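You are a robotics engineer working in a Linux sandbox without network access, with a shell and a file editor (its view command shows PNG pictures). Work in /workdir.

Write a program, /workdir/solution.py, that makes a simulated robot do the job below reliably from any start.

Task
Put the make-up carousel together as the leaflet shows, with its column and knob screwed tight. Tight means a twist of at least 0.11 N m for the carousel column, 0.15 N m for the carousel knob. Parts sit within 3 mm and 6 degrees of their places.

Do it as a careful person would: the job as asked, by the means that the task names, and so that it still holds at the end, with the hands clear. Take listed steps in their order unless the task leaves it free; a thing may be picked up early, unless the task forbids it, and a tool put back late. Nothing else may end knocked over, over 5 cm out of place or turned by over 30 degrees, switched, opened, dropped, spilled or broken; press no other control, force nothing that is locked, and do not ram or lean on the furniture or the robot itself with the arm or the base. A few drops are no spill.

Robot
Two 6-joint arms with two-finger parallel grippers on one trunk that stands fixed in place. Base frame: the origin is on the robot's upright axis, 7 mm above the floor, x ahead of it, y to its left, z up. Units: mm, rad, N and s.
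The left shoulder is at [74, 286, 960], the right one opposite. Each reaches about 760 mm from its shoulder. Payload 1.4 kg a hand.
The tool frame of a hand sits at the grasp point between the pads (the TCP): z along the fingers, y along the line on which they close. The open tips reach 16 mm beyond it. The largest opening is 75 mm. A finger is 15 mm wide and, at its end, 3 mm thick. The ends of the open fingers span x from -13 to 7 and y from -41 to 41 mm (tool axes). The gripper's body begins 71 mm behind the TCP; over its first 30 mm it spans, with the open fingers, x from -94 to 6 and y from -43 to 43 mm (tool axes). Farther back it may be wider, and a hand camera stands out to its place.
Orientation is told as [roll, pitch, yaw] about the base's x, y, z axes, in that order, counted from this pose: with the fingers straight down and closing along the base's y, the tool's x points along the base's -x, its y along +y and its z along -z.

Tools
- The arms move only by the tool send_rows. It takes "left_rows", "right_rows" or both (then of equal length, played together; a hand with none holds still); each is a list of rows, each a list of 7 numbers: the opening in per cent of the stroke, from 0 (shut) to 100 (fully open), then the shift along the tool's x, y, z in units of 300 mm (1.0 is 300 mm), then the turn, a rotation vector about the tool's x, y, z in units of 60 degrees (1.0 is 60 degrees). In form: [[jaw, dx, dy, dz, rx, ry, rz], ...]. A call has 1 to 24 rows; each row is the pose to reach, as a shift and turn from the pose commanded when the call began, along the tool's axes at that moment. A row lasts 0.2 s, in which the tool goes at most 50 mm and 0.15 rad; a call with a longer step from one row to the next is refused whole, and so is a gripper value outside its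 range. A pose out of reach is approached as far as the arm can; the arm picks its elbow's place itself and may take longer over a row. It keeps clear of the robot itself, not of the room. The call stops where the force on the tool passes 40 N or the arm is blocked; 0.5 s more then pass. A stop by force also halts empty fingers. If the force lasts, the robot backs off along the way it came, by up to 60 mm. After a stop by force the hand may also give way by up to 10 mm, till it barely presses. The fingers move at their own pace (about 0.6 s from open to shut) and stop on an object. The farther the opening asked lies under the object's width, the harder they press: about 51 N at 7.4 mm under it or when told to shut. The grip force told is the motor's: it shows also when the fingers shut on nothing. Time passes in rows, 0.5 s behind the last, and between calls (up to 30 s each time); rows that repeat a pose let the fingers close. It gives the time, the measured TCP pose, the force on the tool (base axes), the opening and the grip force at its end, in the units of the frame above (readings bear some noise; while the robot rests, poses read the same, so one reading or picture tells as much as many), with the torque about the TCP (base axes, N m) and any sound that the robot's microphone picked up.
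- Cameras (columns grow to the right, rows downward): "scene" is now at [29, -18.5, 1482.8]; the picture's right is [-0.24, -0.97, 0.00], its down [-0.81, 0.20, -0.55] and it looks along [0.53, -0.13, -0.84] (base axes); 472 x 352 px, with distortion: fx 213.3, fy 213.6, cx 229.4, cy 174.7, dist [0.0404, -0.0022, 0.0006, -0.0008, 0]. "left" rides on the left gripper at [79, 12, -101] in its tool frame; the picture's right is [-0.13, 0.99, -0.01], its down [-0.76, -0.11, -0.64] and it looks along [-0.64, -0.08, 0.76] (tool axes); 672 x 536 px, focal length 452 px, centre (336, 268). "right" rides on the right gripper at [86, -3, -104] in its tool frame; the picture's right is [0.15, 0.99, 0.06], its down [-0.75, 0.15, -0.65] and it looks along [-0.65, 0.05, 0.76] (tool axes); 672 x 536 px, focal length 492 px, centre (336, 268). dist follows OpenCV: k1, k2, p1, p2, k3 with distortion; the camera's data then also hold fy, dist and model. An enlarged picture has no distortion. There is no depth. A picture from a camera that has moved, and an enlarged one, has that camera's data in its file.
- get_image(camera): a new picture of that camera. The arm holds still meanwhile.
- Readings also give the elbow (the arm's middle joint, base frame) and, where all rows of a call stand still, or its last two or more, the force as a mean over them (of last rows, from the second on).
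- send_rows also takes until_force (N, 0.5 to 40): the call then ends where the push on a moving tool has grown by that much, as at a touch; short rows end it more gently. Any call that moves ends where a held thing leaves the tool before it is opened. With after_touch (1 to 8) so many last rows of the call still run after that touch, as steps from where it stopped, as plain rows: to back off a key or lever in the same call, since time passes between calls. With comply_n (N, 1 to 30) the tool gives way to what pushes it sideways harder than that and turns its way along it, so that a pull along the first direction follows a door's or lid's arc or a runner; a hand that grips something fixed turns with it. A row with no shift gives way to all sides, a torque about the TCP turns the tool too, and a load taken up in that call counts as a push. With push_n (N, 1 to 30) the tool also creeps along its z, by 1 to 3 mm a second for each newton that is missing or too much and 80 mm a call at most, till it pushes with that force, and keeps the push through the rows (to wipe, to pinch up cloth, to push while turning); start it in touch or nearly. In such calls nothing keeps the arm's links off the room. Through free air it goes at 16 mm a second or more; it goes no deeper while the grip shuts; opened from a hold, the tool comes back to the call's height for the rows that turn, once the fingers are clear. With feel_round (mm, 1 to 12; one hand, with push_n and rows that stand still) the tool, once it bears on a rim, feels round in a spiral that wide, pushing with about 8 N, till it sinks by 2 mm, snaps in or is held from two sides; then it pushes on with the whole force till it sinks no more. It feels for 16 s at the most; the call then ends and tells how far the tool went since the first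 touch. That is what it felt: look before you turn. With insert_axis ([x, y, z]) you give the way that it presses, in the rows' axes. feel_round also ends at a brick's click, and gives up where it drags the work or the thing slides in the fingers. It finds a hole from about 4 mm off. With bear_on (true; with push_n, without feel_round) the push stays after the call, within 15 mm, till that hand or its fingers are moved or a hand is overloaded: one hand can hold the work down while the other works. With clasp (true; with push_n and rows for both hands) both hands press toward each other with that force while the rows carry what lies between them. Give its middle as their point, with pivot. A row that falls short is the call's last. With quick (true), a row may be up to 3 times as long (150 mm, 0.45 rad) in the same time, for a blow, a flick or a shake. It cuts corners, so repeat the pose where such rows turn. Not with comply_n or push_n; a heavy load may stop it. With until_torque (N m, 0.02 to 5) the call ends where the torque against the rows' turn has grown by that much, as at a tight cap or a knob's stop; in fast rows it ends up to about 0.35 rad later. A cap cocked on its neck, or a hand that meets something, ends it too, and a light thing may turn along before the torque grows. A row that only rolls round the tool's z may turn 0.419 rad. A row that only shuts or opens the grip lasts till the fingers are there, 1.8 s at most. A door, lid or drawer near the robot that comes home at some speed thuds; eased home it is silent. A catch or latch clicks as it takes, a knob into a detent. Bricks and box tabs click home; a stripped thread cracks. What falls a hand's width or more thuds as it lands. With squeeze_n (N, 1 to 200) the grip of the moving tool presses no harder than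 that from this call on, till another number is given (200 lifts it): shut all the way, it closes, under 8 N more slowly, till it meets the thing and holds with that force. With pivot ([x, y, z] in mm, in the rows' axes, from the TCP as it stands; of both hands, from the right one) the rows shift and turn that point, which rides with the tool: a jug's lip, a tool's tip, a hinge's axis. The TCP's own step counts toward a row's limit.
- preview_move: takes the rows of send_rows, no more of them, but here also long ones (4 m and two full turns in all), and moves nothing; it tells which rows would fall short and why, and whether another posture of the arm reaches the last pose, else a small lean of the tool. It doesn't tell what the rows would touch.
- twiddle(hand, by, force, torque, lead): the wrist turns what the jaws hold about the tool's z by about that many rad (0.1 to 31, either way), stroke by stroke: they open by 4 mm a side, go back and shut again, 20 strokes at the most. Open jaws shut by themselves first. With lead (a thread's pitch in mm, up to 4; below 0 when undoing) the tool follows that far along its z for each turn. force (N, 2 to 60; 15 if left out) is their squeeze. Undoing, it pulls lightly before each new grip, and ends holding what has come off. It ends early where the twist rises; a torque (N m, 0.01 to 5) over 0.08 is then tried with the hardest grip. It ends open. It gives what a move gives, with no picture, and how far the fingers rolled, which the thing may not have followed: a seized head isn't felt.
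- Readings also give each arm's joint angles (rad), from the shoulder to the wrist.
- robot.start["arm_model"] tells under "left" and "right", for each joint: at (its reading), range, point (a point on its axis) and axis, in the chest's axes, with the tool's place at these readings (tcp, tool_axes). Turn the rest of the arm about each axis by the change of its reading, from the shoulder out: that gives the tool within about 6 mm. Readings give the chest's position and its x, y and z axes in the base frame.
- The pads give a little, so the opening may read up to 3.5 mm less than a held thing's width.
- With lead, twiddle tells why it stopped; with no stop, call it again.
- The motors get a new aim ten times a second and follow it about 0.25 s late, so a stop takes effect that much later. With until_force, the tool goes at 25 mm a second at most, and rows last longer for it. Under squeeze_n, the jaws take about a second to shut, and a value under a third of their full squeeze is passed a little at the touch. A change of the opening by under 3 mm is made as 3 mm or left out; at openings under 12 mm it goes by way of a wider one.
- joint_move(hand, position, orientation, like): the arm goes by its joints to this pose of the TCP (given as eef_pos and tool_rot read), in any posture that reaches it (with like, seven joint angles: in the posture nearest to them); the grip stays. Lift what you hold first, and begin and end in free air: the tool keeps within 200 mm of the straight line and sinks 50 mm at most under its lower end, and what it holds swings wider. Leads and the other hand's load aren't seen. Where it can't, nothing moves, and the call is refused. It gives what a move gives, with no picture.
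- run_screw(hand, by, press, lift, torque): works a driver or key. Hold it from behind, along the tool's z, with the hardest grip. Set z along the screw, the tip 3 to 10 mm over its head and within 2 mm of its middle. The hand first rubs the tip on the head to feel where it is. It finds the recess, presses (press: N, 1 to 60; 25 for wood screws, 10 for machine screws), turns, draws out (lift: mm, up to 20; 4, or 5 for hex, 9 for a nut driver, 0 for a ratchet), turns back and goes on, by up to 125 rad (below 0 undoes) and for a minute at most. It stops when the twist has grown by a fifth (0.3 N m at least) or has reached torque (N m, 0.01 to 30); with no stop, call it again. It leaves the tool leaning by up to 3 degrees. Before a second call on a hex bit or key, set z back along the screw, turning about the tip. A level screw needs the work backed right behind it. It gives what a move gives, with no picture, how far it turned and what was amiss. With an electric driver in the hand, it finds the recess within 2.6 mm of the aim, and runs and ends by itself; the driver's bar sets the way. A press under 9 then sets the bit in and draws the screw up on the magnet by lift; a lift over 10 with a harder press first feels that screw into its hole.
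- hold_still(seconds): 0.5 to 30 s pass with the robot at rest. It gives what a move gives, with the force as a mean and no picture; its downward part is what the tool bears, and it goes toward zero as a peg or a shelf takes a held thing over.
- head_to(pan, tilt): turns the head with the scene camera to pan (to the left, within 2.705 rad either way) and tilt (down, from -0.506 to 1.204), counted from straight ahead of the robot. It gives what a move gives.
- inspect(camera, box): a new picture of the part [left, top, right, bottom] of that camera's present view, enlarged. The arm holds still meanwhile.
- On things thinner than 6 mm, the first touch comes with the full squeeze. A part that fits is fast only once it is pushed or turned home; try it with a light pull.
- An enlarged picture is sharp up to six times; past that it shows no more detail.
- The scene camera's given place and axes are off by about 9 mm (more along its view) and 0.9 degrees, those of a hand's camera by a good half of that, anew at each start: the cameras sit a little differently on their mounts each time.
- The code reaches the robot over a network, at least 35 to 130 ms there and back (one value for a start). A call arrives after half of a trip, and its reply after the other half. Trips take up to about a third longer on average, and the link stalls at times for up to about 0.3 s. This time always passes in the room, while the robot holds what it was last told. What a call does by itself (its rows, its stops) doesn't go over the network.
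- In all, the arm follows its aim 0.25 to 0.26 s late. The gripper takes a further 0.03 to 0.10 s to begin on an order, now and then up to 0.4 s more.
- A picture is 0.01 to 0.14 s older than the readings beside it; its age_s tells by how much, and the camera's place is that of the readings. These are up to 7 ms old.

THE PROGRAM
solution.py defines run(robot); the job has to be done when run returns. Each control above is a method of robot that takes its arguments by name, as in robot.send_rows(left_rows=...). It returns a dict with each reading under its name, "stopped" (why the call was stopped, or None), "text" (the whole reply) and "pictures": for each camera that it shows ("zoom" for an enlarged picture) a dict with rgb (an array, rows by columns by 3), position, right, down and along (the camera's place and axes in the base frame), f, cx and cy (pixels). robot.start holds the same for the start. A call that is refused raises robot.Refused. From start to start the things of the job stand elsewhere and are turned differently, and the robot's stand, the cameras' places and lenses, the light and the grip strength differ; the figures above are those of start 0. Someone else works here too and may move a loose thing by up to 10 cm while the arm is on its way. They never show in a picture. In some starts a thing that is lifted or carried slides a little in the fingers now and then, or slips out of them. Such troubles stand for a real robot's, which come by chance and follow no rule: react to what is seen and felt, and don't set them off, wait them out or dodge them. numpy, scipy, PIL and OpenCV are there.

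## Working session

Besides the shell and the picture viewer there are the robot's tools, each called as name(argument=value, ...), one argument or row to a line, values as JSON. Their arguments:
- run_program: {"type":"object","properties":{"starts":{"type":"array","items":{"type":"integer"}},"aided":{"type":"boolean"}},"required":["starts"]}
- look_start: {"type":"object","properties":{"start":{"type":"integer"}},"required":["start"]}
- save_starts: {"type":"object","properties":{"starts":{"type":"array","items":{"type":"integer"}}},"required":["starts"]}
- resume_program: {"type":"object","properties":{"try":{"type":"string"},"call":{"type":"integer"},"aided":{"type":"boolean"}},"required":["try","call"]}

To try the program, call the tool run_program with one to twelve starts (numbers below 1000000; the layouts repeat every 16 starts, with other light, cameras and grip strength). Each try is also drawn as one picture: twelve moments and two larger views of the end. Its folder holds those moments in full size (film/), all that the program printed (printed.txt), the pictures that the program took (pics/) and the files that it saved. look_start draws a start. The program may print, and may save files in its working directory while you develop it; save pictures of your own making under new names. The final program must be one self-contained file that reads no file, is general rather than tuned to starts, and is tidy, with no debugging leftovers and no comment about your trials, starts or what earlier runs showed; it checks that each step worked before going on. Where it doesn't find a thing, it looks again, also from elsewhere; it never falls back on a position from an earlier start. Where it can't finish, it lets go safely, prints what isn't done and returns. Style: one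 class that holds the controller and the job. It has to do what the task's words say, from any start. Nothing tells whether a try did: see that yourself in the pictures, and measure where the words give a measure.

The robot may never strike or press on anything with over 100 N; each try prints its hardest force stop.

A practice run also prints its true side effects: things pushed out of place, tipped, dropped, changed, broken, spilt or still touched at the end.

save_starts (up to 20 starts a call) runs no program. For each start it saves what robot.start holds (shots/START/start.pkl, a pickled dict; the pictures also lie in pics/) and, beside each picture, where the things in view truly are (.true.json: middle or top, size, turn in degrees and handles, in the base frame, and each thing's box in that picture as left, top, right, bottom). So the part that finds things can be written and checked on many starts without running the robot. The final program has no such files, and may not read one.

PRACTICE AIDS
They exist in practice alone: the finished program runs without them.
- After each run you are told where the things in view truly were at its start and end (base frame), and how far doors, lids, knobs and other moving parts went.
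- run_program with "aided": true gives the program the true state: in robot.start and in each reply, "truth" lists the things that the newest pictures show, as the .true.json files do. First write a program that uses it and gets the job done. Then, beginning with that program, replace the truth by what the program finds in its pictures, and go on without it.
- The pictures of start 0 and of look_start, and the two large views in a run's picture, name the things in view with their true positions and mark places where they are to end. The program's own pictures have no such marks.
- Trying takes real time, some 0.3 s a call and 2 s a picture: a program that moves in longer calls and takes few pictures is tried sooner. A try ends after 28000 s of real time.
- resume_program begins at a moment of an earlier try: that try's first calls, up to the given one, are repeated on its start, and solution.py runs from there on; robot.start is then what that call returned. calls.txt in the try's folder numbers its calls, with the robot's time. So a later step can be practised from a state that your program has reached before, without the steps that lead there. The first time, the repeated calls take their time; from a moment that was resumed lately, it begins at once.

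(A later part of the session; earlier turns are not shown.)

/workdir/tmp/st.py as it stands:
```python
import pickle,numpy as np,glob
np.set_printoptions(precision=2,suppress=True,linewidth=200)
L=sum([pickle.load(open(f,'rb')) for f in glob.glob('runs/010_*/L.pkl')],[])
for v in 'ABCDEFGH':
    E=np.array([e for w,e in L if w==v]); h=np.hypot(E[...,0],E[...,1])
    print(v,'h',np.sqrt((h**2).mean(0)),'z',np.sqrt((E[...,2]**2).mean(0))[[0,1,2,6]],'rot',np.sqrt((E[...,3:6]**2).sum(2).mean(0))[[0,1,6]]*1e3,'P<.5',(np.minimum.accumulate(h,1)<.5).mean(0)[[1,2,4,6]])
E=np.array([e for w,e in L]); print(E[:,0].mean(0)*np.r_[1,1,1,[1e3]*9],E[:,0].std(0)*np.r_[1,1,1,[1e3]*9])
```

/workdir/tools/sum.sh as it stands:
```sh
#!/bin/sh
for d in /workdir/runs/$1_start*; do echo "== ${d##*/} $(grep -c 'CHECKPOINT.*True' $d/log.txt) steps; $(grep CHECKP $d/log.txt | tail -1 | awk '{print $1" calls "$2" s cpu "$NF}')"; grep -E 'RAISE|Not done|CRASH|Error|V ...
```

run_program(
  starts=[0,1,2,3,4,5,6,7,8,9,10,11],
  aided=true,
)

```text
start 0: the program ran to its end; ended at 380 s after 205 calls; force stops 0; side effects: none; picture: runs/021_start0/film.png
truly, at the start (base frame, mm): carousel foot middle [601.0, -100.0, 759.0], turned -175.0 degrees; ball ring middle [451.0, -197.0, 739.0], turned 116.0 degrees; lower carousel tier middle [639.0, 126.0, 759.0], turned 135.0 degrees; carousel divider middle [396.0, -267.0, 769.0], turned 165.0 degrees; carousel divider middle [401.0, -326.0, 769.0], turned 161.0 degrees; carousel divider middle [392.0, -351.0, 769.0], turned 167.0 degrees; carousel divider middle [390.0, -373.0, 769.0], turned 159.0 degrees; carousel divider middle [375.0, -421.0, 769.0], turned 167.0 degrees; carousel divider middle [368.0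, -445.0, 769.0], turned 158.0 degrees; upper carousel tier middle [632.0, -409.0, 744.0], turned -130.0 degrees; brush cup middle [476.0, -48.0, 765.0], turned -19.0 degrees; brush cup middle [422.0, 77.0, 765.0], turned -4.0 degrees; brush cup middle [440.0, 255.0, 765.0], turned -122.0 degrees; carousel column middle [598.0, -259.0, 749.0], turned -162.0 degrees; carousel knob middle [423.0, 18.0, 748.0], turned 19.0 degrees; divider holder middle [388.0, -368.0, 745.0], turned -103.0 degrees
truly, at the end (base frame, mm): carousel foot middle [601.0, -100.0, 759.0], turned -175.0 degrees; ball ring middle [451.0, -197.0, 739.0], turned 116.0 degrees; lower carousel tier middle [639.0, 126.0, 759.0], turned 135.0 degrees; carousel divider middle [396.0, -267.0, 769.0], turned 165.0 degrees; carousel divider middle [401.0, -326.0, 769.0], turned 161.0 degrees; carousel divider middle [392.0, -351.0, 769.0], turned 167.0 degrees; carousel divider middle [390.0, -373.0, 769.0], turned 159.0 degrees; carousel divider middle [375.0, -421.0, 769.0], turned 167.0 degrees; carousel divider middle [368.0, -445.0, 769.0], turned 158.0 degrees; upper carousel tier middle [632.0, -409.0, 744.0], turned -130.0 degrees; brush cup middle [476.0, -48.0, 765.0], turned -19.0 degrees; brush cup middle [422.0, 77.0, 765.0], turned -4.0 degrees; brush cup middle [440.0, 255.0, 765.0], turned -122.0 degrees; carousel column middle [598.0, -259.0, 749.0], turned -162.0 degrees; carousel knob middle [423.0, 18.0, 748.0], turned 19.0 degrees; divider holder middle [388.0, -368.0, 745.0], turned -103.0 degrees
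truly, parts that move: pink gift box right front ear turns from 90 (shut) to 0 (open) degrees: -0 at the start, -0 to -0 on the way, -0 at the end

start 1: the program ran to its end; ended at 1228 s after 1000 calls; force stops 0; side effects: spin high is still touched; picture: runs/021_start1/film.png
truly, at the start (base frame, mm): carousel foot middle [661.0, -243.0, 761.0], turned -126.0 degrees; ball ring middle [475.0, -212.0, 741.0], turned -7.0 degrees; lower carousel tier middle [736.0, -22.0, 761.0], turned -45.0 degrees; carousel divider middle [394.0, -397.0, 771.0], turned 18.0 degrees; carousel divider middle [405.0, -432.0, 771.0], turned 18.0 degrees; carousel divider middle [416.0, -466.0, 771.0], turned 18.0 degrees; carousel divider middle [424.0, -486.0, 771.0], turned -155.0 degrees; carousel divider middle [449.0, -547.0, 771.0], turned -167.0 degrees; carousel divider middle [461.0, -580.0, 771.0], turned -150.0 degrees; upper carousel tier middle [661.0, -488.0, 746.0], turned 175.0 degrees; brush cup middle [495.0, -18.0, 767.0], turned 115.0 degrees; brush cup middle [552.0, 4.0, 767.0], turned 70.0 degrees; brush cup middle [538.0, 95.0, 767.0], turned -62.0 degrees; carousel column middle [471.0, -89.0, 751.0], turned 121.0 degrees; carousel knob middle [582.0, 145.0, 750.0], turned 128.0 degrees; boxed mascara middle [401.0, -634.0, 746.0], turned -38.0 degrees
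truly, at the end (base frame, mm): carousel foot middle [453.0, -57.0, 761.0], turned -108.0 degrees; ball ring middle [452.0, -57.0, 756.0], turned -4.0 degrees; lower carousel tier middle [452.0, -57.0, 788.0], turned -13.0 degrees; carousel divider middle [435.0, -1.0, 793.0], turned 107.0 degrees; carousel divider middle [493.0, -14.0, 793.0], turned 47.0 degrees; carousel divider middle [509.0, -71.0, 793.0], turned -13.0 degrees; carousel divider middle [394.0, -43.0, 793.0], turned 167.0 degrees; carousel divider middle [469.0, -113.0, 793.0], turned -73.0 degrees; carousel divider middle [412.0, -100.0, 793.0], turned -133.0 degrees; upper carousel tier middle [654.0, -490.0, 746.0], turned 173.0 degrees; brush cup middle [518.0, -397.0, 767.0], turned 38.0 degrees; brush cup middle [510.0, 181.0, 767.0], turned 25.0 degrees; brush cup middle [523.0, 103.0, 767.0], turned -58.0 degrees; carousel column middle [452.0, -57.0, 858.0], turned -101.0 degrees; carousel knob middle [574.0, 147.0, 749.0], turned -144.0 degrees; divider holder middle [418.0, -476.0, 747.0], turned -73.0 degrees

start 2: the program ran to its end; ended at 445 s after 364 calls; force stops 0; side effects: none; picture: runs/021_start2/film.png
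truly, at the start (base frame, mm): carousel foot middle [461.0, -151.0, 767.0], turned 79.0 degrees; ball ring middle [481.0, -508.0, 749.0], turned 175.0 degrees; lower carousel tier middle [718.0, -5.0, 767.0], turned 172.0 degrees; carousel divider middle [462.0, -337.0, 775.0], turned 143.0 degrees; carousel divider middle [430.0, -351.0, 775.0], turned 137.0 degrees; carousel divider middle [446.0, -392.0, 775.0], turned 163.0 degrees; carousel divider middle [420.0, -423.0, 775.0], turned 156.0 degrees; carousel divider middle [377.0, -434.0, 775.0], turned 146.0 degrees; carousel divider middle [383.0, -473.0, 775.0], turned 145.0 degrees; upper carousel tier middle [632.0, -348.0, 753.0], turned 124.0 degrees; brush cup middle [473.0, 228.0, 772.0], turned 115.0 degrees; brush cup middle [582.0, 19.0, 772.0], turned -142.0 degrees; brush cup middle [585.0, 204.0, 772.0], turned -152.0 degrees; carousel column middle [558.0, 146.0, 758.0], turned 10.0 degrees; carousel knob middle [445.0, -26.0, 757.0], turned -133.0 degrees; divider holder middle [416.0, -415.0, 754.0], turned -122.0 degrees
truly, at the end (base frame, mm): carousel foot middle [427.0, -118.0, 767.0], turned 69.0 degrees; lower carousel tier middle [427.0, -118.0, 790.0], turned -103.0 degrees; carousel divider middle [466.0, -154.0, 795.0], turned 137.0 degrees; carousel divider middle [416.0, -169.0, 795.0], turned -103.0 degrees; carousel divider middle [450.0, -383.0, 766.0], turned 148.0 degrees; carousel divider middle [422.0, -415.0, 765.0], turned 148.0 degrees; carousel divider middle [383.0, -424.0, 766.0], turned 147.0 degrees; carousel divider middle [389.0, -82.0, 795.0], turned -43.0 degrees; upper carousel tier middle [632.0, -348.0, 753.0], turned 124.0 degrees; brush cup middle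 [473.0, 228.0, 772.0], turned 115.0 degrees; brush cup middle [582.0, 19.0, 772.0], turned -142.0 degrees; brush cup middle [585.0, 204.0, 772.0], turned -152.0 degrees; carousel column middle [558.0, 146.0, 758.0], turned 10.0 degrees; carousel knob middle [464.0, -267.0, 756.0], turned -43.0 degrees; pink gift box right front ear middle [330.0, -747.0, 745.0], turned to -0.0 degrees (shut 90.0, open 0.0); boxed mascara middle [441.0, -576.0, 755.0], turned 1.0 degrees
truly, parts that move: pink gift box right front ear turns from 90 (shut) to 0 (open) degrees: -0 at the start, -0 to -0 on the way, -0 at the end; pink gift box inner wall turns from 90 (shut) to 0 (open) degrees: -0 at the start, -0 to -0 on the way, -0 at the end

start 3: the program ran to its end; ended at 424 s after 224 calls; force stops 0; side effects: none; picture: runs/021_start3/film.png
truly, at the start (base frame, mm): carousel foot middle [509.0, -73.0, 769.0], turned 44.0 degrees; ball ring middle [504.0, -256.0, 751.0], turned -180.0 degrees; lower carousel tier middle [590.0, 285.0, 769.0], turned -83.0 degrees; carousel divider middle [364.0, -214.0, 778.0], turned 0.0 degrees; carousel divider middle [378.0, -235.0, 778.0], turned -179.0 degrees; carousel divider middle [360.0, -260.0, 778.0], turned -177.0 degrees; carousel divider middle [361.0, -286.0, 778.0], turned -5.0 degrees; carousel divider middle [368.0, -344.0, 778.0], turned -177.0 degrees; carousel divider middle [372.0, -379.0, 778.0], turned 172.0 degrees; upper carousel tier middle [708.0, -316.0, 755.0], turned -25.0 degrees; brush cup middle [374.0, 274.0, 775.0], turned 3.0 degrees; brush cup middle [450.0, 119.0, 775.0], turned 42.0 degrees; brush cup middle [439.0, 359.0, 775.0], turned -117.0 degrees; carousel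 column middle [693.0, 6.0, 760.0], turned 86.0 degrees; carousel knob middle [392.0, 96.0, 759.0], turned -12.0 degrees; divider holder middle [379.0, -284.0, 756.0], turned -89.0 degrees
truly, at the end (base frame, mm): carousel foot middle [509.0, -73.0, 769.0], turned 44.0 degrees; ball ring middle [504.0, -256.0, 751.0], turned -180.0 degrees; lower carousel tier middle [590.0, 285.0, 769.0], turned -83.0 degrees; carousel divider middle [364.0, -214.0, 778.0], turned 0.0 degrees; carousel divider middle [378.0, -235.0, 778.0], turned -179.0 degrees; carousel divider middle [360.0, -260.0, 778.0], turned -177.0 degrees; carousel divider middle [361.0, -286.0, 778.0], turned -5.0 degrees; carousel divider middle [368.0, -344.0, 778.0], turned -177.0 degrees; carousel divider middle [372.0, -379.0, 778.0], turned 172.0 degrees; upper carousel tier middle [708.0, -316.0, 755.0], turned -25.0 degrees; brush cup middle [374.0, 274.0, 775.0], turned 3.0 degrees; brush cup middle [450.0, 119.0, 775.0], turned 42.0 degrees; brush cup middle [439.0, 359.0, 775.0], turned -117.0 degrees; carousel column middle [693.0, 6.0, 760.0], turned 86.0 degrees; carousel knob middle [392.0, 96.0, 759.0], turned -12.0 degrees; divider holder middle [379.0, -284.0, 756.0], turned -89.0 degrees
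truly, parts that move: pink gift box right front ear turns from 90 (shut) to 0 (open) degrees: -0 at the start, -0 to -0 on the way, -0 at the end

start 4: the program ran to its end; ended at 463 s after 238 calls; force stops 0; side effects: none; picture: runs/021_start4/film.png
truly, at the start (base frame, mm): carousel foot middle [605.0, 53.0, 755.0], turned 85.0 degrees; ball ring middle [435.0, 123.0, 737.0], turned 119.0 degrees; lower carousel tier middle [562.0, 310.0, 755.0], turned -38.0 degrees; carousel divider middle [463.0, -171.0, 764.0], turned -159.0 degrees; carousel divider middle [486.0, -205.0, 764.0], turned -154.0 degrees; carousel divider middle [502.0, -230.0, 764.0], turned -157.0 degrees; carousel divider middle [510.0, -258.0, 764.0], turned -162.0 degrees; carousel divider middle [505.0, -302.0, 764.0], turned -164.0 degrees; carousel divider middle [530.0, -325.0, 764.0], turned -163.0 degrees; upper carousel tier middle [732.0, -175.0, 742.0], turned -132.0 degrees; brush cup middle [415.0, 202.0, 761.0], turned 166.0 degrees; brush cup middle [359.0, 390.0, 761.0], turned -112.0 degrees; brush cup middle [370.0, 458.0, 761.0], turned -2.0 degrees; carousel column middle [429.0, -78.0, 746.0], turned -11.0 degrees; carousel knob middle [432.0, 59.0, 745.0], turned -97.0 degrees; pink gift box right front ear middle [526.0, -538.0, 733.0], turned to -0.0 degrees (shut 90.0, open 0.0)
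truly, at the end (base frame, mm): carousel foot middle [605.0, 53.0, 755.0], turned 85.0 degrees; ball ring middle [435.0, 123.0, 737.0], turned 119.0 degrees; lower carousel tier middle [562.0, 310.0, 755.0], turned -38.0 degrees; carousel divider middle [463.0, -171.0, 764.0], turned -159.0 degrees; carousel divider middle [486.0, -205.0, 764.0], turned -154.0 degrees; carousel divider middle [502.0, -230.0, 764.0], turned -157.0 degrees; carousel divider middle [510.0, -258.0, 764.0], turned -162.0 degrees; carousel divider middle [505.0, -302.0, 764.0], turned -164.0 degrees; carousel divider middle [530.0, -325.0, 764.0], turned -163.0 degrees; upper carousel tier middle [732.0, -175.0, 742.0], turned -132.0 degrees; brush cup middle [415.0, 202.0, 761.0], turned 166.0 degrees; brush cup middle [359.0, 390.0, 761.0], turned -112.0 degrees; brush cup middle [370.0, 458.0, 761.0], turned -2.0 degrees; carousel column middle [429.0, -78.0, 746.0], turned -11.0 degrees; carousel knob middle [432.0, 59.0, 745.0], turned -97.0 degrees; divider holder middle [502.0, -234.0, 743.0], turned -71.0 degrees
truly, parts that move: pink gift box right front ear turns from 90 (shut) to 0 (open) degrees: -0 at the start, -0 to -0 on the way, -0 at the end

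start 5: the program ran to its end; ended at 82 s after 93 calls; force stops 0; side effects: none; picture: runs/021_start5/film.png
truly, at the start (base frame, mm): carousel foot middle [524.0, 145.0, 764.0], turned -95.0 degrees; ball ring middle [410.0, 78.0, 745.0], turned -147.0 degrees; lower carousel tier middle [571.0, 388.0, 764.0], turned 5.0 degrees; carousel divider middle [444.0, -117.0, 773.0], turned 9.0 degrees; carousel divider middle [437.0, -163.0, 773.0], turned 178.0 degrees; carousel divider middle [455.0, -184.0, 773.0], turned -171.0 degrees; carousel divider middle [437.0, -206.0, 773.0], turned -178.0 degrees; carousel divider middle [465.0, -252.0, 773.0], turned -171.0 degrees; carousel divider middle [446.0, -271.0, 773.0], turned -172.0 degrees; upper carousel tier middle [644.0, -82.0, 750.0], turned 176.0 degrees; brush cup middle [695.0, 95.0, 770.0], turned 24.0 degrees; brush cup middle [371.0, 197.0, 770.0], turned -68.0 degrees; brush cup middle [416.0, 265.0, 770.0], turned -59.0 degrees; carousel column middle [682.0, 214.0, 755.0], turned 141.0 degrees; carousel knob middle [516.0, -42.0, 754.0], turned 7.0 degrees; bamboo tray middle [242.0, 814.0, 757.0], turned -35.0 degrees
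truly, at the end (base frame, mm): carousel foot middle [524.0, 145.0, 764.0], turned -95.0 degrees; ball ring middle [410.0, 78.0, 745.0], turned -147.0 degrees; lower carousel tier middle [571.0, 388.0, 764.0], turned 5.0 degrees; carousel divider middle [444.0, -117.0, 773.0], turned 9.0 degrees; carousel divider middle [437.0, -163.0, 773.0], turned 178.0 degrees; carousel divider middle [455.0, -184.0, 773.0], turned -171.0 degrees; carousel divider middle [437.0, -206.0, 773.0], turned -178.0 degrees; carousel divider middle [465.0, -252.0, 773.0], turned -171.0 degrees; carousel divider middle [446.0, -271.0, 773.0], turned -172.0 degrees; upper carousel tier middle [644.0, -82.0, 750.0], turned 176.0 degrees; brush cup middle [695.0, 95.0, 770.0], turned 24.0 degrees; brush cup middle [371.0, 197.0, 770.0], turned -68.0 degrees; brush cup middle [416.0, 265.0, 770.0], turned -59.0 degrees; carousel column middle [682.0, 214.0, 755.0], turned 141.0 degrees; carousel knob middle [516.0, -42.0, 754.0], turned 7.0 degrees; divider holder middle [457.0, -201.0, 751.0], turned -81.0 degrees

start 6: the program ran to its end; ended at 118 s after 109 calls; force stops 0; side effects: none; picture: runs/021_start6/film.png
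truly, at the start (base frame, mm): carousel foot middle [530.0, -2.0, 757.0], turned -29.0 degrees; ball ring middle [728.0, 77.0, 737.0], turned 0.0 degrees; lower carousel tier middle [646.0, 286.0, 757.0], turned -75.0 degrees; carousel divider middle [468.0, -185.0, 767.0], turned 177.0 degrees; carousel divider middle [449.0, -221.0, 767.0], turned -178.0 degrees; carousel divider middle [441.0, -270.0, 767.0], turned 175.0 degrees; carousel divider middle [436.0, -293.0, 767.0], turned 178.0 degrees; carousel divider middle [430.0, -353.0, 767.0], turned 175.0 degrees; carousel divider middle [431.0, -380.0, 767.0], turned -5.0 degrees; upper carousel tier middle [741.0, -314.0, 742.0], turned 118.0 degrees; brush cup middle [452.0, 310.0, 763.0], turned 91.0 degrees; brush cup middle [470.0, 225.0, 763.0], turned 162.0 degrees; brush cup middle [397.0, 395.0, 763.0], turned 123.0 degrees; carousel column middle [653.0, -144.0, 747.0], turned -1.0 degrees; carousel knob middle [378.0, 122.0, 746.0], turned -45.0 degrees; pink gift box right front ear middle [439.0, -617.0, 732.0], turned to -0.0 degrees (shut 90.0, open 0.0)
truly, at the end (base frame, mm): carousel foot middle [530.0, -2.0, 757.0], turned -29.0 degrees; ball ring middle [728.0, 77.0, 737.0], turned 0.0 degrees; lower carousel tier middle [646.0, 286.0, 757.0], turned -75.0 degrees; carousel divider middle [468.0, -185.0, 767.0], turned 177.0 degrees; carousel divider middle [449.0, -221.0, 767.0], turned -178.0 degrees; carousel divider middle [441.0, -270.0, 767.0], turned 175.0 degrees; carousel divider middle [436.0, -293.0, 767.0], turned 178.0 degrees; carousel divider middle [430.0, -353.0, 767.0], turned 175.0 degrees; carousel divider middle [431.0, -380.0, 767.0], turned -5.0 degrees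; upper carousel tier middle [741.0, -314.0, 742.0], turned 118.0 degrees; brush cup middle [452.0, 310.0, 763.0], turned 91.0 degrees; brush cup middle [470.0, 225.0, 763.0], turned 162.0 degrees; brush cup middle [397.0, 395.0, 763.0], turned 123.0 degrees; carousel column middle [653.0, -144.0, 747.0], turned -1.0 degrees; carousel knob middle [378.0, 122.0, 746.0], turned -45.0 degrees; bamboo tray middle [367.0, 771.0, 747.0], turned -44.0 degrees
truly, parts that move: pink gift box right front ear turns from 90 (shut) to 0 (open) degrees: -0 at the start, -0 to -0 on the way, -0 at the end

start 7: the program ran to its end; ended at 383 s after 199 calls; force stops 0; side effects: none; picture: runs/021_start7/film.png
truly, at the start (base frame, mm): carousel foot middle [675.0, -159.0, 766.0], turned 88.0 degrees; ball ring middle [449.0, -200.0, 747.0], turned -110.0 degrees; lower carousel tier middle [643.0, 90.0, 766.0], turned -92.0 degrees; carousel divider middle [448.0, -298.0, 776.0], turned 167.0 degrees; carousel divider middle [430.0, -344.0, 776.0], turned 178.0 degrees; carousel divider middle [432.0, -367.0, 776.0], turned 167.0 degrees; carousel divider middle [422.0, -387.0, 776.0], turned 170.0 degrees; carousel divider middle [416.0, -421.0, 776.0], turned -9.0 degrees; carousel divider middle [409.0, -471.0, 776.0], turned -13.0 degrees; upper carousel tier middle [597.0, -381.0, 752.0], turned -3.0 degrees; brush cup middle [565.0, 200.0, 772.0], turned 25.0 degrees; brush cup middle [471.0, 54.0, 772.0], turned 27.0 degrees; brush cup middle [406.0, 108.0, 772.0], turned -128.0 degrees; carousel column middle [469.0, -115.0, 757.0], turned -71.0 degrees; carousel knob middle [479.0, 138.0, 755.0], turned -154.0 degrees; bamboo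 tray middle [425.0, 607.0, 758.0], turned -47.0 degrees
truly, at the end (base frame, mm): carousel foot middle [675.0, -159.0, 766.0], turned 88.0 degrees; ball ring middle [449.0, -200.0, 747.0], turned -110.0 degrees; lower carousel tier middle [643.0, 90.0, 766.0], turned -92.0 degrees; carousel divider middle [448.0, -298.0, 776.0], turned 167.0 degrees; carousel divider middle [430.0, -344.0, 776.0], turned 178.0 degrees; carousel divider middle [432.0, -367.0, 776.0], turned 167.0 degrees; carousel divider middle [422.0, -387.0, 776.0], turned 170.0 degrees; carousel divider middle [416.0, -421.0, 776.0], turned -9.0 degrees; carousel divider middle [409.0, -471.0, 776.0], turned -13.0 degrees; upper carousel tier middle [597.0, -381.0, 752.0], turned -3.0 degrees; brush cup middle [565.0, 200.0, 772.0], turned 25.0 degrees; brush cup middle [471.0, 54.0, 772.0], turned 27.0 degrees; brush cup middle [406.0, 108.0, 772.0], turned -128.0 degrees; carousel column middle [469.0, -115.0, 757.0], turned -71.0 degrees; carousel knob middle [479.0, 138.0, 755.0], turned -154.0 degrees; divider holder middle [428.0, -384.0, 753.0], turned -103.0 degrees

start 8: the program ran to its end; ended at 69 s after 91 calls; force stops 0; side effects: none; picture: runs/021_start8/film.png
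truly, at the start (base frame, mm): carousel foot middle [535.0, -48.0, 757.0], turned 153.0 degrees; ball ring middle [454.0, 227.0, 739.0], turned 164.0 degrees; lower carousel tier middle [653.0, 287.0, 757.0], turned 32.0 degrees; carousel divider middle [454.0, -218.0, 767.0], turned -157.0 degrees; carousel divider middle [455.0, -250.0, 767.0], turned -170.0 degrees; carousel divider middle [464.0, -280.0, 767.0], turned -168.0 degrees; carousel divider middle [492.0, -337.0, 767.0], turned -172.0 degrees; carousel divider middle [508.0, -370.0, 767.0], turned -170.0 degrees; carousel divider middle [508.0, -395.0, 767.0], turned 15.0 degrees; upper carousel tier middle [659.0, -256.0, 743.0], turned -153.0 degrees; brush cup middle [704.0, 31.0, 764.0], turned 142.0 degrees; brush cup middle [521.0, 311.0, 764.0], turned -112.0 degrees; brush cup middle [423.0, 344.0, 764.0], turned 166.0 degrees; carousel column middle [403.0, -81.0, 748.0], turned 105.0 degrees; carousel knob middle [656.0, -46.0, 747.0], turned 87.0 degrees; pink gift box right front ear middle [382.0, -621.0, 734.0], turned to -0.0 degrees (shut 90.0, open 0.0)
truly, at the end (base frame, mm): carousel foot middle [535.0, -48.0, 757.0], turned 153.0 degrees; ball ring middle [454.0, 227.0, 739.0], turned 164.0 degrees; lower carousel tier middle [653.0, 287.0, 757.0], turned 32.0 degrees; carousel divider middle [454.0, -218.0, 767.0], turned -157.0 degrees; carousel divider middle [455.0, -250.0, 767.0], turned -170.0 degrees; carousel divider middle [464.0, -280.0, 767.0], turned -168.0 degrees; carousel divider middle [492.0, -337.0, 767.0], turned -172.0 degrees; carousel divider middle [508.0, -370.0, 767.0], turned -170.0 degrees; carousel divider middle [508.0, -395.0, 767.0], turned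 15.0 degrees; upper carousel tier middle [659.0, -256.0, 743.0], turned -153.0 degrees; brush cup middle [704.0, 31.0, 764.0], turned 142.0 degrees; brush cup middle [521.0, 311.0, 764.0], turned -112.0 degrees; brush cup middle [423.0, 344.0, 764.0], turned 166.0 degrees; carousel column middle [403.0, -81.0, 748.0], turned 105.0 degrees; carousel knob middle [656.0, -46.0, 747.0], turned 87.0 degrees; pink gift box right front ear middle [382.0, -621.0, 734.0], turned to -0.0 degrees (shut 90.0, open 0.0)
truly, parts that move: pink gift box right front ear turns from 90 (shut) to 0 (open) degrees: -0 at the start, -0 to -0 on the way, -0 at the end

start 9: the program ran to its end; ended at 74 s after 91 calls; force stops 0; side effects: none; picture: runs/021_start9/film.png
truly, at the start (base frame, mm): carousel foot middle [554.0, -35.0, 761.0], turned -35.0 degrees; ball ring middle [368.0, 106.0, 742.0], turned 3.0 degrees; lower carousel tier middle [605.0, 216.0, 761.0], turned -175.0 degrees; carousel divider middle [361.0, -284.0, 770.0], turned -144.0 degrees; carousel divider middle [373.0, -315.0, 770.0], turned -151.0 degrees; carousel divider middle [409.0, -350.0, 770.0], turned 23.0 degrees; carousel divider middle [423.0, -382.0, 770.0], turned -157.0 degrees; carousel divider middle [430.0, -406.0, 770.0], turned -151.0 degrees; carousel divider middle [465.0, -430.0, 770.0], turned -172.0 degrees; upper carousel tier middle [600.0, -339.0, 747.0], turned -133.0 degrees; brush cup middle [366.0, 206.0, 767.0], turned 61.0 degrees; brush cup middle [441.0, 151.0, 767.0], turned -61.0 degrees; brush cup middle [417.0, 275.0, 767.0], turned -47.0 degrees; carousel column middle [371.0, -120.0, 752.0], turned 143.0 degrees; carousel knob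 middle [379.0, -45.0, 751.0], turned -145.0 degrees; divider holder middle [416.0, -366.0, 748.0], turned -67.0 degrees
truly, at the end (base frame, mm): carousel foot middle [554.0, -35.0, 761.0], turned -35.0 degrees; ball ring middle [368.0, 106.0, 742.0], turned 3.0 degrees; lower carousel tier middle [605.0, 216.0, 761.0], turned -175.0 degrees; carousel divider middle [361.0, -284.0, 770.0], turned -144.0 degrees; carousel divider middle [373.0, -315.0, 770.0], turned -151.0 degrees; carousel divider middle [409.0, -350.0, 770.0], turned 23.0 degrees; carousel divider middle [423.0, -382.0, 770.0], turned -157.0 degrees; carousel divider middle [430.0, -406.0, 770.0], turned -151.0 degrees; carousel divider middle [465.0, -430.0, 770.0], turned -172.0 degrees; upper carousel tier middle [600.0, -339.0, 747.0], turned -133.0 degrees; brush cup middle [366.0, 206.0, 767.0], turned 61.0 degrees; brush cup middle [441.0, 151.0, 767.0], turned -61.0 degrees; brush cup middle [417.0, 275.0, 767.0], turned -47.0 degrees; carousel column middle [371.0, -120.0, 752.0], turned 143.0 degrees; carousel knob middle [379.0, -45.0, 751.0], turned -145.0 degrees; boxed mascara middle [358.0, -578.0, 747.0], turned 52.0 degrees

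start 10: the program ran to its end; ended at 317 s after 185 calls; force stops 0; side effects: none; picture: runs/021_start10/film.png
truly, at the start (base frame, mm): carousel foot middle [555.0, 28.0, 760.0], turned -96.0 degrees; ball ring middle [380.0, 83.0, 742.0], turned 167.0 degrees; lower carousel tier middle [585.0, 235.0, 760.0], turned -76.0 degrees; carousel divider middle [536.0, -226.0, 769.0], turned 0.0 degrees; carousel divider middle [560.0, -244.0, 769.0], turned -167.0 degrees; carousel divider middle [516.0, -270.0, 769.0], turned -171.0 degrees; carousel divider middle [512.0, -317.0, 769.0], turned 1.0 degrees; carousel divider middle [520.0, -370.0, 769.0], turned -179.0 degrees; carousel divider middle [537.0, -390.0, 769.0], turned 0.0 degrees; upper carousel tier middle [778.0, -203.0, 747.0], turned -141.0 degrees; brush cup middle [406.0, 297.0, 766.0], turned 80.0 degrees; brush cup middle [385.0, 182.0, 766.0], turned -160.0 degrees; brush cup middle [552.0, 375.0, 766.0], turned 13.0 degrees; carousel column middle [550.0, -120.0, 752.0], turned -168.0 degrees; carousel knob middle [711.0, 41.0, 750.0], turned -35.0 degrees; pink gift box right front ear middle [473.0, -641.0, 739.0], turned to -0.0 degrees (shut 90.0, open 0.0)
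truly, at the end (base frame, mm): carousel foot middle [555.0, 28.0, 760.0], turned -96.0 degrees; ball ring middle [380.0, 83.0, 742.0], turned 167.0 degrees; lower carousel tier middle [585.0, 235.0, 760.0], turned -76.0 degrees; carousel divider middle [536.0, -226.0, 769.0], turned 0.0 degrees; carousel divider middle [560.0, -244.0, 769.0], turned -167.0 degrees; carousel divider middle [516.0, -270.0, 769.0], turned -171.0 degrees; carousel divider middle [512.0, -317.0, 769.0], turned 1.0 degrees; carousel divider middle [520.0, -370.0, 769.0], turned -179.0 degrees; carousel divider middle [537.0, -390.0, 769.0], turned 0.0 degrees; upper carousel tier middle [778.0, -203.0, 747.0], turned -141.0 degrees; brush cup middle [406.0, 297.0, 766.0], turned 80.0 degrees; brush cup middle [385.0, 182.0, 766.0], turned -160.0 degrees; brush cup middle [552.0, 375.0, 766.0], turned 13.0 degrees; carousel column middle [550.0, -120.0, 752.0], turned -168.0 degrees; carousel knob middle [711.0, 41.0, 750.0], turned -35.0 degrees; divider holder middle [537.0, -308.0, 748.0], turned -90.0 degrees
truly, parts that move: pink gift box right front ear turns from 90 (shut) to 0 (open) degrees: -0 at the start, -0 to -0 on the way, -0 at the end

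start 11: the program ran to its end; ended at 365 s after 284 calls; force stops 0; side effects: none; picture: runs/021_start11/film.png
truly, at the start (base frame, mm): carousel foot middle [638.0, -33.0, 766.0], turned -80.0 degrees; ball ring middle [470.0, -156.0, 747.0], turned 55.0 degrees; lower carousel tier middle [634.0, 237.0, 766.0], turned -110.0 degrees; carousel divider middle [491.0, -220.0, 775.0], turned 19.0 degrees; carousel divider middle [479.0, -271.0, 775.0], turned -168.0 degrees; carousel divider middle [508.0, -307.0, 775.0], turned -163.0 degrees; carousel divider middle [526.0, -320.0, 775.0], turned -161.0 degrees; carousel divider middle [534.0, -341.0, 775.0], turned -170.0 degrees; upper carousel tier middle [671.0, -259.0, 751.0], turned 154.0 degrees; brush cup middle [486.0, 287.0, 772.0], turned -33.0 degrees; brush cup middle [664.0, 89.0, 772.0], turned 175.0 degrees; brush cup middle [464.0, 97.0, 772.0], turned -39.0 degrees; carousel column middle [749.0, -47.0, 756.0], turned 64.0 degrees; carousel knob middle [472.0, -68.0, 755.0], turned 170.0 degrees; divider holder middle [520.0, -303.0, 752.0], turned -71.0 degrees; bamboo tray middle [432.0, 702.0, 758.0], turned -45.0 degrees
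truly, at the end (base frame, mm): lower carousel tier middle [490.0, -61.0, 792.0], turned 119.0 degrees; carousel divider middle [491.0, -221.0, 775.0], turned 18.0 degrees; carousel divider middle [433.0, -61.0, 797.0], turned 180.0 degrees; carousel divider middle [507.0, -308.0, 775.0], turned -164.0 degrees; carousel divider middle [512.0, -324.0, 775.0], turned -162.0 degrees; carousel divider middle [530.0, -348.0, 765.0], turned -162.0 degrees; carousel divider middle [559.0, -364.0, 773.0], turned -162.0 degrees; upper carousel tier middle [685.0, -287.0, 751.0], turned 164.0 degrees; brush cup middle [486.0, 287.0, 772.0], turned -33.0 degrees; brush cup middle [664.0, 89.0, 772.0], turned 175.0 degrees; brush cup middle [464.0, 97.0, 772.0], turned -39.0 degrees; carousel column middle [749.0, -47.0, 756.0], turned 64.0 degrees; carousel knob middle [471.0, -507.0, 755.0], turned -100.0 degrees; bamboo tray middle [432.0, 702.0, 758.0], turned -45.0 degrees; boxed mascara middle [498.0, -586.0, 751.0], turned 46.0 degrees; pink gift box right front ear middle [485.0, -686.0, 742.0], turned to -0.0 degrees (shut 90.0, open 0.0)
truly, parts that move: pink gift box right front ear turns from 90 (shut) to 0 (open) degrees: -0 at the start, -0 to -0 on the way, -0 at the end; pink gift box inner wall turns from 90 (shut) to 0 (open) degrees: -0 at the start, -0 to -0 on the way, -0 at the end; pink gift box wall top turns from 90 (shut) to 0 (open) degrees: -0 at the start, -0 to -0 on the way, -0 at the end
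```

```bash
cd /workdir && tools/sum.sh 021 130 | head -100
```

```text
== 021_start0 0 steps; 205 calls 380 s cpu 35
6  30 68 ('the right arm has no clear way')
205 380 PRINT Not done: finding the parts, placing the foot, fitting the ring, fitting the lower tier, fitting the divider, fitti
== 021_start1 12 steps; 1000 calls 1228 s cpu 67
3  264 366 ('no grip brings the lower tier to its place')
6  913 1141 ('the fingers missed the upper tier')
1000 1228 PRINT Not done: fitting the upper tier, fitting the knob, tightening the knob, fitting the cup, fitting the cup, fitting
== 021_start10 0 steps; 185 calls 317 s cpu 34
6  25 51 ('the right arm has no clear way')
185 317 PRINT Not done: finding the parts, placing the foot, fitting the ring, fitting the lower tier, fitting the divider, fitti
== 021_start11 5 steps; 284 calls 360 s cpu 26
95 163 ('the right arm fell short')
6  253 355 ('the divider is out of reach')
284 360 PRINT Not done: fitting the divider, fitting the divider, fitting the divider, fitting the divider, fitting the divider, 
== 021_start2 7 steps; 364 calls 444 s cpu 33
55 106 ('the right arm was stopped: stopped in row 7 (right hand): the held thing left the tool; the commanded pose is now the me
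293 384 ("the divider isn't where it should be")
310 401 ('the fingers missed the divider')
320 407 ('the divider is out of reach')
333 417 ("the divider isn't where it should be")
354 438 ('the fingers missed the divider')
364 444 ('the divider is out of reach')
364 444 PRINT Not done: fitting the divider, fitting the divider, fitting the divider, fitting the column, tightening the column,
== 021_start3 0 steps; 224 calls 424 s cpu 39
6  34 73 ('the right arm has no clear way')
224 424 PRINT Not done: finding the parts, placing the foot, fitting the ring, fitting the lower tier, fitting the divider, fitti
== 021_start4 0 steps; 238 calls 463 s cpu 40
6  32 70 ('the right arm has no clear way')
238 463 PRINT Not done: finding the parts, placing the foot, fitting the ring, fitting the lower tier, fitting the divider, fitti
== 021_start5 0 steps; 93 calls 82 s cpu 26
6  13 21 ('the left arm has no clear way')
93 82 PRINT Not done: finding the parts, placing the foot, fitting the ring, fitting the lower tier, fitting the divider, fitting
== 021_start6 0 steps; 109 calls 118 s cpu 25
6  14 22 ('the left arm has no clear way')
109 118 PRINT Not done: finding the parts, placing the foot, fitting the ring, fitting the lower tier, fitting the divider, fitti
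== 021_start7 0 steps; 199 calls 382 s cpu 38
6  29 67 ('the right arm has no clear way')
199 382 PRINT Not done: finding the parts, placing the foot, fitting the ring, fitting the lower tier, fitting the divider, fitti
== 021_start8 0 steps; 91 calls 69 s cpu 25
6  11 14 ('the left arm has no clear way')
91 69 PRINT Not done: finding the parts, placing the foot, fitting the ring, fitting the lower tier, fitting the divider, fitting
== 021_start9 0 steps; 91 calls 74 s cpu 24
6  11 15 ('the left arm has no clear way')
91 74 PRINT Not done: finding the parts, placing the foot, fitting the ring, fitting the lower tier, fitting the divider, fitting
```

```bash
cd /workdir && cat tools/st.py && cat tools/off.py && head -20 runs/021_start8/log.txt | cut -c1-220; ls runs/021_start8 | head -20
```

```text
import sys; sys.path.insert(0,'/workdir/tools')
from off import *
import glob
def state(run,start,n):
    d,v,parts=pickle.load(open(f'/workdir/runs/{run:03d}_start{start}/v{n:04d}.pkl','rb'))
    j=CarouselJob.__new__(CarouselJob)
    cps=sorted(int(f.split('cp')[-1][:-4]) for f in glob.glob(f'/workdir/runs/{run:03d}_start{start}/cp*.pkl'))
    if cps: vars(j).update(pickle.load(open(f'/workdir/runs/{run:03d}_start{start}/cp{([c for c in cps if c<=n] or cps[:1])[-1]}.pkl','rb'))[1])
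    vars(j).update(d); v.image=cv2.imdecode(v.image,1).astype(np.float32)
    for p in j.parts: p.shape=SHAPES[p.kind]
    return j,v
def tw(T): return np.r_[T[:3,3],turn_vector(T)/DEG].round(1)
def truth(j,*kinds):
    return [(NAMES.get(t['name'],t['name'])[:3],t['centre'],t.get('yaw'),t.get('tilt')) for t in j.truth or [] if NAMES.get(t['name']) in kinds]
"""offline helpers on recorded data"""
import os; os.environ['OMP_NUM_THREADS']=os.environ['OPENBLAS_NUM_THREADS']='1'
import sys,pickle,time; sys.path.insert(0,'/workdir/tools')
from core import *
import core
cv2.setNumThreads(1)
np.set_printoptions(precision=2,suppress=True,linewidth=170)
NAMES={'carousel foot':'foot','ball ring':'ring','lower carousel tier':'lower tier','carousel divider':'divider','upper carousel tier':'upper tier','brush cup':'cup','carousel column':'column','carousel knob':'knob'}
def load(run):
    D=pickle.load(open(f'/workdir/runs/{run}/rec.pkl','rb'))['rec']
    start={'pictures':{'scene':None}}
    for h in('left','right'):
        r=[x for x in D if x['tag'][0]==h][0]; start['pictures'][h]=r['pic']; start.update({k:v for k,v in r['read'].items() if k.startswith(h)})
    return D,Record(start=start)
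def overlay(job,view,parts=None,sc=1.5,col=(0,255,0)):
    img=cv2.resize(view.image.clip(0,255).astype(np.uint8),None,fx=sc,fy=sc,interpolation=cv2.INTER_CUBIC)
    C=inverse(job.locate_camera(view)[0])
    for p in parts or job.known():
        T=job.where(p); e=job.visible_edges(view,p,T,C@T)
        for q in project(view,apply(C@T,e[:,:3])): cv2.circle(img,tuple(np.round((q+.5)*sc*8-4).astype(int)),7,col,-1,cv2.LINE_AA,3)
    return img
def save(name,ims,cols=2):
    h=max(i.shape[0] for i in ims);w=max(i.shape[1] for i in ims)
    M=np.zeros((h*((len(ims)+cols-1)//cols),w*cols,3),np.uint8)
    for k,i in enumerate(ims): M[k//cols*h:k//cols*h+i.shape[0],k%cols*w:k%cols*w+i.shape[1]]=i
    cv2.imwrite(name,M[...,::-1])
def surveyed(run):
    D,robot=load(run); job=CarouselJob(robot)
    tiles=[x for x in D if x['tag']==('zoom','tile')]; job.note(tiles[0]['read'])
    it=iter([tiles[k] for k in (0,1,4,5,2,3)]); job.enlarged=lambda *a: next(it)['pic']
    v=job.overview=job.table_view(); job.map_table(v)
    for kind in ('lower tier','upper tier','foot','cup','divider','column','knob','ring'):
        job.find(v,kind)
    return D,job,v
def errors(job,truth,off=0):
    out=[]
    for p in job.parts:
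        if p.pose is None: out.append([np.nan]*3); continue
        m=job.middle(p)+[0,0,job.state[0]]
        c=np.array([t['centre'] for t in truth if NAMES.get(t['name'])==p.kind]+[[0,0,0]]); out.append(m-c[length(c-m+off).argmin()])
    return np.array(out)
RUNS=[f'007_start{s}' for s in (1,2,3,4,6,7,8,9,10,11,12,14)]
def aligned(job,truth):
    E=errors(job,truth); E=errors(job,truth,np.nanmedian(E,0)); k=~np.isnan(E[:,0]); E=E[k]; X=np.array([job.middle(p) for p in job.known()]); w=np.ones(len(E))
    for it in range(8):
        X=X-w@X/w.sum(); E=E-w@E/w.sum(); t=np.cross(UP,X); E=E-t*(w@(t*E).sum(1))/(w@(t*t).sum(1)); w=1/(1+length(E)**2)
    return E
   1    1 survey
   9    7  look H 
   9    7 calibrate left
  11   14  look l 18.2  foo74(8.0,0d) kno63(11.4,1d) cup75(7.0,0d) cup76(7.4,0d)
  11   14  RAISE RuntimeError('the left arm has no clear way')
  11   14 PRINT Trouble: the left arm has no clear way.
  11   14 recover
  11   14  survey
  18   20   look H  foo63(3.3,0d) rin54(1.4,0d) low68(1.9,0d) div78(5.1,0d) div73(5.1,1d) div69(4.8,0d) div69(4.0,1d) div67(4.4,0d) div69(4.6,0d) col70(3.5,0d) upp76(4.7,0d) kno61(5.8,1d) cup78 cup75 cup68(3.2,0d) hol58(
  19   21 survey
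  25   21  look H  foo63 rin54 low68 div78 div75 div69 div68 div65 div68 col72 upp75 kno64 cup78 cup74 cup68 hol58
  25   21 calibrate left
  27   25  look l 2.3  foo74(1.3,0d) rin72 kno61(1.2,0d) cup74 cup76(1.3,0d)
  27   25  RAISE RuntimeError('the left arm has no clear way')
  27   25 PRINT Trouble: the left arm has no clear way.
  27   25 recover
  27   25  survey
  34   31   look H  foo63 rin54 low68 div78 div74 div69 div68 div66 div68 col71 upp76 kno63 cup78 cup74 cup69 hol59
  35   32 survey
  41   32  look H  foo63 rin53 low68 div78 div75 div68 div68 div66 div69 col71 upp76 kno64 cup79 cup74 cup68 hol58
calls.txt
cp91.pkl
film
film.png
log.txt
o0009.jpg
o0011.jpg
o0018.jpg
o0025.jpg
o0027.jpg
o0034.jpg
o0041.jpg
o0043.jpg
o0050.jpg
o0057.jpg
o0059.jpg
o0066.jpg
o0073.jpg
o0075.jpg
o0082.jpg
```

```bash
cd /workdir && sed -n 330,560p src/c_estimate.py
```

```text
    def observe_fingers(self, view):
        """Learn how a hand's camera sits from the outline of its own fingers."""
        arm = view.arm
        mount = arm.mount @ motion(self.state[arm.mount_slot])
        edges = []
        for side in (1, -1):
            pad_shows = side * mount[1, 3] < arm.opening / 2 - 8
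            for corners in [FINGER_OUTSIDE] + [FINGER_BACK] * int(pad_shows):
                corners = (corners + (0, arm.opening / 2, 0)) * (1, side, 1)
                edges += [segment_edge(a, b, 2) for a, b in zip(corners, corners[1:])]
        edges = np.vstack(edges)
        slopes = np.zeros((7, len(self.state)))
        slopes[:6, arm.mount_slot] = -adjoint(mount)
        blur = np.array([0.2, 0.1, 0.2, 0.005, 0.005, 0.005, 0.004])
        fit = fit_outline(
            view, lambda seen: edges[in_picture(view, project(view, apply(seen, edges[:, :3])), 45)],
            inverse(mount), self.spread(slopes, blur), self.random)
        if not fit or fit.score < GOOD_FIT:
            return False
        fit.slopes, fit.blur = slopes, blur
        self.update(fit)
        return True

    def enlarged(self, bearing, focal):
        """An enlarged picture of the head camera, round a bearing (right, down)."""
        lens = self.lens
        size = np.array(lens["rgb"].shape[1::-1])
        square = np.dot(bearing, bearing)
        k1, k2 = lens.get("dist", (0, 0))[:2]
        middle = (lens["cx"], lens["cy"]) + (1 + k1 * square + k2 * square ** 2) * lens["f"] * bearing
        half = size / 2 * lens["f"] / focal
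        middle = np.clip(middle, half, size - half)
        box = np.r_[middle - half, middle + half].round(2).tolist()
        return self.robot.inspect(camera="scene", box=box)["pictures"]["zoom"]

    def head_view(self, point):
        """A close view of a point from the head."""
        local = inverse(self.locate_camera(self.overview)[0])[:3] @ np.r_[point, 1]
        return self.view_from(self.enlarged(local[:2] / local[2], 1300))

    def table_view(self):
        """A sharp view of the whole table, pieced together from enlarged pictures."""
        focal, size = 850, np.array([1340, 670])
        whole = np.zeros((*size[::-1], 3), np.uint8)
        for bearing in itertools.product((-0.52, 0.52, 0), (-0.1925, 0.1925)):
            tile = self.enlarged(np.array(bearing), focal)
            ratio = focal / tile["f"]
            offset = size / 2 - 0.5 - ratio * (np.array([tile["cx"], tile["cy"]]) - 0.5)
            cv2.warpAffine(np.asarray(tile["rgb"], np.uint8), np.c_[np.eye(2) * ratio, offset],
                           size.tolist(), whole, borderMode=cv2.BORDER_TRANSPARENT)
        return self.view_from(dict(tile, rgb=whole, f=focal, cx=size[0] / 2, cy=size[1] / 2))

    # ------------------------------------------------------------ finding

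    def view_tints(self, view):
        """The tints of a view's pixels, counted from the table's."""
        x, y = grid(np.arange(420, 740, 10), np.arange(-500, 200, 10))
        pixels = project(view, apply(inverse(self.locate_camera(view)[0]), np.c_[x, y, 0 * x]))
        pixels = np.r_[pixels[in_picture(view, pixels)], [view.size / 3]]
        tint = tints(view.image)
        return tint - np.median(sample(tint, pixels[None])[0], axis=0)

    def map_table(self, view):
        """Map how far each spot lies from the table's rim and from foreign things."""
        pixels = project(view, apply(inverse(self.locate_camera(view)[0]), MAP_POINTS))
        tint = self.view_tints(view)
        bare = sample(has_colour("table", tint).astype(np.float32), pixels) > 0.5
        lit = bare & (sample(tint, pixels)[..., 0] > -0.5)
        _, labels, sizes, _ = cv2.connectedComponentsWithStats(
            cv2.erode(lit.astype(np.uint8), np.ones((5, 5))))
        largest = labels == 1 + sizes[1:, cv2.CC_STAT_AREA].argmax()
        table = cv2.fillConvexPoly(np.zeros(bare.shape, np.uint8),
                                   cv2.convexHull(cv2.findNonZero(largest.astype(np.uint8))), 1)
        self.table_room = MAP_CELL * cv2.distanceTransform(table, cv2.DIST_L2, 5)
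        foreign = table & ~bare & (sample(self.unexplained(view), pixels) > 0.5)
        _, labels, sizes, _ = cv2.connectedComponentsWithStats(
            cv2.morphologyEx(foreign, cv2.MORPH_OPEN, np.ones((3, 3))))
        foreign = (labels > 0) & (sizes[labels, cv2.CC_STAT_AREA] > 50)
        self.free_room = MAP_CELL * cv2.distanceTransform(np.uint8(~foreign), cv2.DIST_L2, 5)

    def rest_poses(self, part, usual=True):
        """The usual, or else the unusual, ways for a part to rest on the table."""
        shape, yaws = part.shape, spins(36)
        centred = shift(z=-shape.height * self.scale / 2)
        standing = np.eye(4)[None]
        lying = yaws @ shift(z=shape.radius * self.scale) @ turn("y", 90 * DEG) @ centred
        if part.kind == "divider":
            return (turn("z", np.arange(36) * 5 * DEG) @ shift(z=8 * self.scale) if usual
                    else yaws[:18] @ shift(z=1.5 * self.scale) @ turn("x", 90 * DEG) @ centred)
        if shape.colour == "gold":
            return lying if usual else standing
        return lying if part.kind == "cup" and not usual else standing

    def likely_poses(self, view, part, rests, tint, fresh):
        """The places on the table where a part's colour and outline match best."""
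        camera = inverse(self.locate_camera(view)[0])
        coloured = has_colour(part.shape.colour, tint).astype(np.float32)
        density = cv2.blur(coloured * fresh, (25, 25))
        border = edge_directions(cv2.merge([cv2.GaussianBlur(30 * coloured, (0, 0), 1)] * 3))
        view = Record(**{**vars(view),
                         "fields": {0: (edge_field(view, 0) + border) * fresh[..., None]}})
        dx, dy = grid(*[np.arange(-51, 52, 3.0)] * 2)
        height = (rests[0] @ (0, 0, part.shape.height * 0.8, 1))[2]
        poses, scores = [np.zeros((0, 4, 4))], [[]]
        for x, y in zip(*grid(np.arange(290, 900, 105), np.arange(-680, 640, 105))):
            pixels = project(view, apply(camera, np.c_[x + dx, y + dy, height + 0 * dx]))
            near = sample(density, pixels[None])[0] > 0.1
            near &= on_map(self.table_room, np.c_[x + dx, y + dy]) > 0
            for rest in rests if near.any() else ():
                eye = inverse(camera @ shift(x, y) @ rest)[:3, 3] / self.scale
                edges = outline(part.shape, eye, part.shape.fold <= 2)
                edges = thinned(edges[~hidden_by_part(part.shape, edges[:, :3], eye, -0.4)], 48)
                trial = shift(x + dx[near], y + dy[near]) @ rest
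                match = edge_match(view, edges * self.scale, camera @ trial, 1.5)
                best = np.argsort(-match)[:40]
                poses.append(trial[best])
                scores.append(match[best])
        poses = np.vstack(poses)[np.argsort(-np.concatenate(scores))]
        return spaced(poses, 11, 8 + COUNTS.get(part.kind, 0))

    def unexplained(self, view):
        """A mask of the pixels that show none of the known parts."""
        camera = inverse(self.locate_camera(view)[0])
        mask = np.ones(view.image.shape[:2], np.float32)
        for part in self.known():
            for piece in part.shape.pieces:
                points = apply(camera @ self.where(part), piece * self.scale)
                if points[:, 2].min() > 20:
                    hull = cv2.convexHull(project(view, points).round().astype(np.int32))
                    cv2.fillConvexPoly(mask, hull, 0)
        return cv2.erode(mask, np.ones((3, 3)))

    def looks_right(self, view, part, fit, tint, fresh):
        """Whether a fitted part covers fresh pixels of its colour, with the table round it."""
        shape = part.shape
        around = apply(inverse(self.where(part)) @ shift(*self.middle(part)[:2]),
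                       circle_edge(max(shape.radius, shape.height / 2) + 22, 0)[:, :3])
        for colour, points, share in ((shape.colour, shape.inside * self.scale, 0.25),
                                      ("table", around, 0.2)):
            pixels = project(view, apply(fit.pose, points))[None]
            counted = sample(fresh, pixels) > 0.5
            if counted.mean() < 0.2 or has_colour(colour, sample(tint, pixels)[counted]).mean() < share:
                return False
        return True

    def overlaps(self, part):
        """Whether a part, where it is thought to be, would run into another."""
        points = apply(self.where(part), part.shape.inside * self.scale)
        return any(self.distance(other, points).min() < (6 if part.kind == "divider" else -0.5)
                   for other in self.known() if other not in (part, self.holder))

    def distance(self, part, points):
        """Signed distance of points in the world from a part."""
        local = apply(inverse(self.where(part)), points) / self.scale
        return distance_to(part.shape, local) * self.scale

    def find(self, view, kind, usual=True):
        """Search a view of the table for the lost parts of one kind."""
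        lost = [part for part in self.of_kind(kind) if part.pose is None]
        if not lost:
            return
        tint, fresh = self.view_tints(view), self.unexplained(view)
        lean = 0.03 if kind in ("divider", "knob", "column") else 0.001

        def attempt(part, pose):
            part.marked = part.shape.fold <= 2
            self.put(part, pose, (3, 3, 20 * lean, lean, lean, 4 * lean))
            fit = None if self.overlaps(part) else self.fit(view, part, sighted=True)
            good = fit and fit.score > SURE_FIT and self.looks_right(view, part, fit, tint, fresh)
            part.pose = None
            return fit if good else None

        poses = self.likely_poses(view, lost[0], self.rest_poses(lost[0], usual), tint, fresh)
        fits = [(attempt(lost[0], pose), pose) for pose in poses]
        fits = sorted((pair for pair in fits if pair[0]),
                      key=lambda pair: (0.3 - pair[0].score) * np.sqrt(len(pair[0].edges)))
        wanted = len(lost)
        for first, pose in fits:
            fit = lost and first.score > fits[0][0].score - 0.1 and attempt(lost[0], pose)
            if fit:
                part = lost.pop(0)
                self.put(part, pose, (200, 200, 20 * lean, lean, lean, 20 * lean))
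                self.update(fit)
                if part.shape.fold > 2:
                    self.observe_turn(view, part)
                fresh = self.unexplained(view)
        if len(lost) < wanted:
            self.find(view, kind, usual)

    def find_holder(self, view):
        """Search for the holder under the dividers that stand in it."""
        poses = np.array([self.where(part) for part in self.known() if self.in_holder(part)])
        if self.holder.seen or len(poses) < 3:
            return
        self.lose(self.holder)
        camera, shape = inverse(self.locate_camera(view)[0]), self.holder.shape
        guess = (shift(*np.median(poses[:, :2, 3], 0))
                 @ turn("z", np.angle(-np.exp(2j * heading(poses)).sum()) / 2))
        x, y, yaw = grid(np.arange(-50, 51, 2), np.arange(-26, 27, 2), np.arange(-14, 15, 1.5) * DEG)
        poses = guess @ turn("z", yaw) @ shift(x, y)
        eye = inverse(camera @ guess)[:3, 3] / self.scale
        edges = shape.edges[~hidden_by_part(shape, shape.edges[:, :3], eye, -0.4)]
        masked = Record(**{**vars(view),
                           "fields": {0: edge_field(view, 0) * self.unexplained(view)[..., None]}})
        poses = poses[np.argsort(-edge_match(masked, edges * self.scale, camera @ poses, 1.5))]
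        fits = []
        for pose in spaced(poses, 6, 8):
            self.put(self.holder, pose, (2, 2, 0.02, 0.001, 0.001, 0.02))
            fits.append((self.fit(view, self.holder, sighted=True), pose))
        fit, pose = max(fits, key=lambda pair: pair[0].score if pair[0] else 0)
        self.put(self.holder, pose, (30, 30, 0.02, 0.001, 0.001, 0.2))
        if fit and fit.score > GOOD_FIT:
            self.update(fit)

    def observe_turn(self, view, part):
        """Find how a tier is turned, from scratch, by its ribs or seats."""
        pose, shape = self.where(part), part.shape
        seen = inverse(self.locate_camera(view)[0]) @ pose
        fine = turn("z", np.arange(-5, 5, 0.5) * DEG)
        turns, scores = [], []
        for coarse in turn("z", (np.arange(0, 360 / shape.fold, 10) + 5 - 180 / shape.fold) * DEG):
            marks = shape.edges[:shape.marks] * self.scale
            marks = marks[self.in_sight(view, part, pose @ coarse, seen @ coarse, marks[:, :3])]
            if len(marks) > 12:
                turns += list(coarse @ fine)
                scores += list(edge_match(view, marks, seen @ coarse @ fine, 0.7))
        if turns:
            part.marked = True
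            self.put(part, pose @ turns[np.argmax(scores)], (0.5, 0.5, 0, 0, 0, 0.02),
                     part.parent, part.arm, pose, kept=(1, 1, 1, 1, 1, 0))
        return self.observe(view, part)
```

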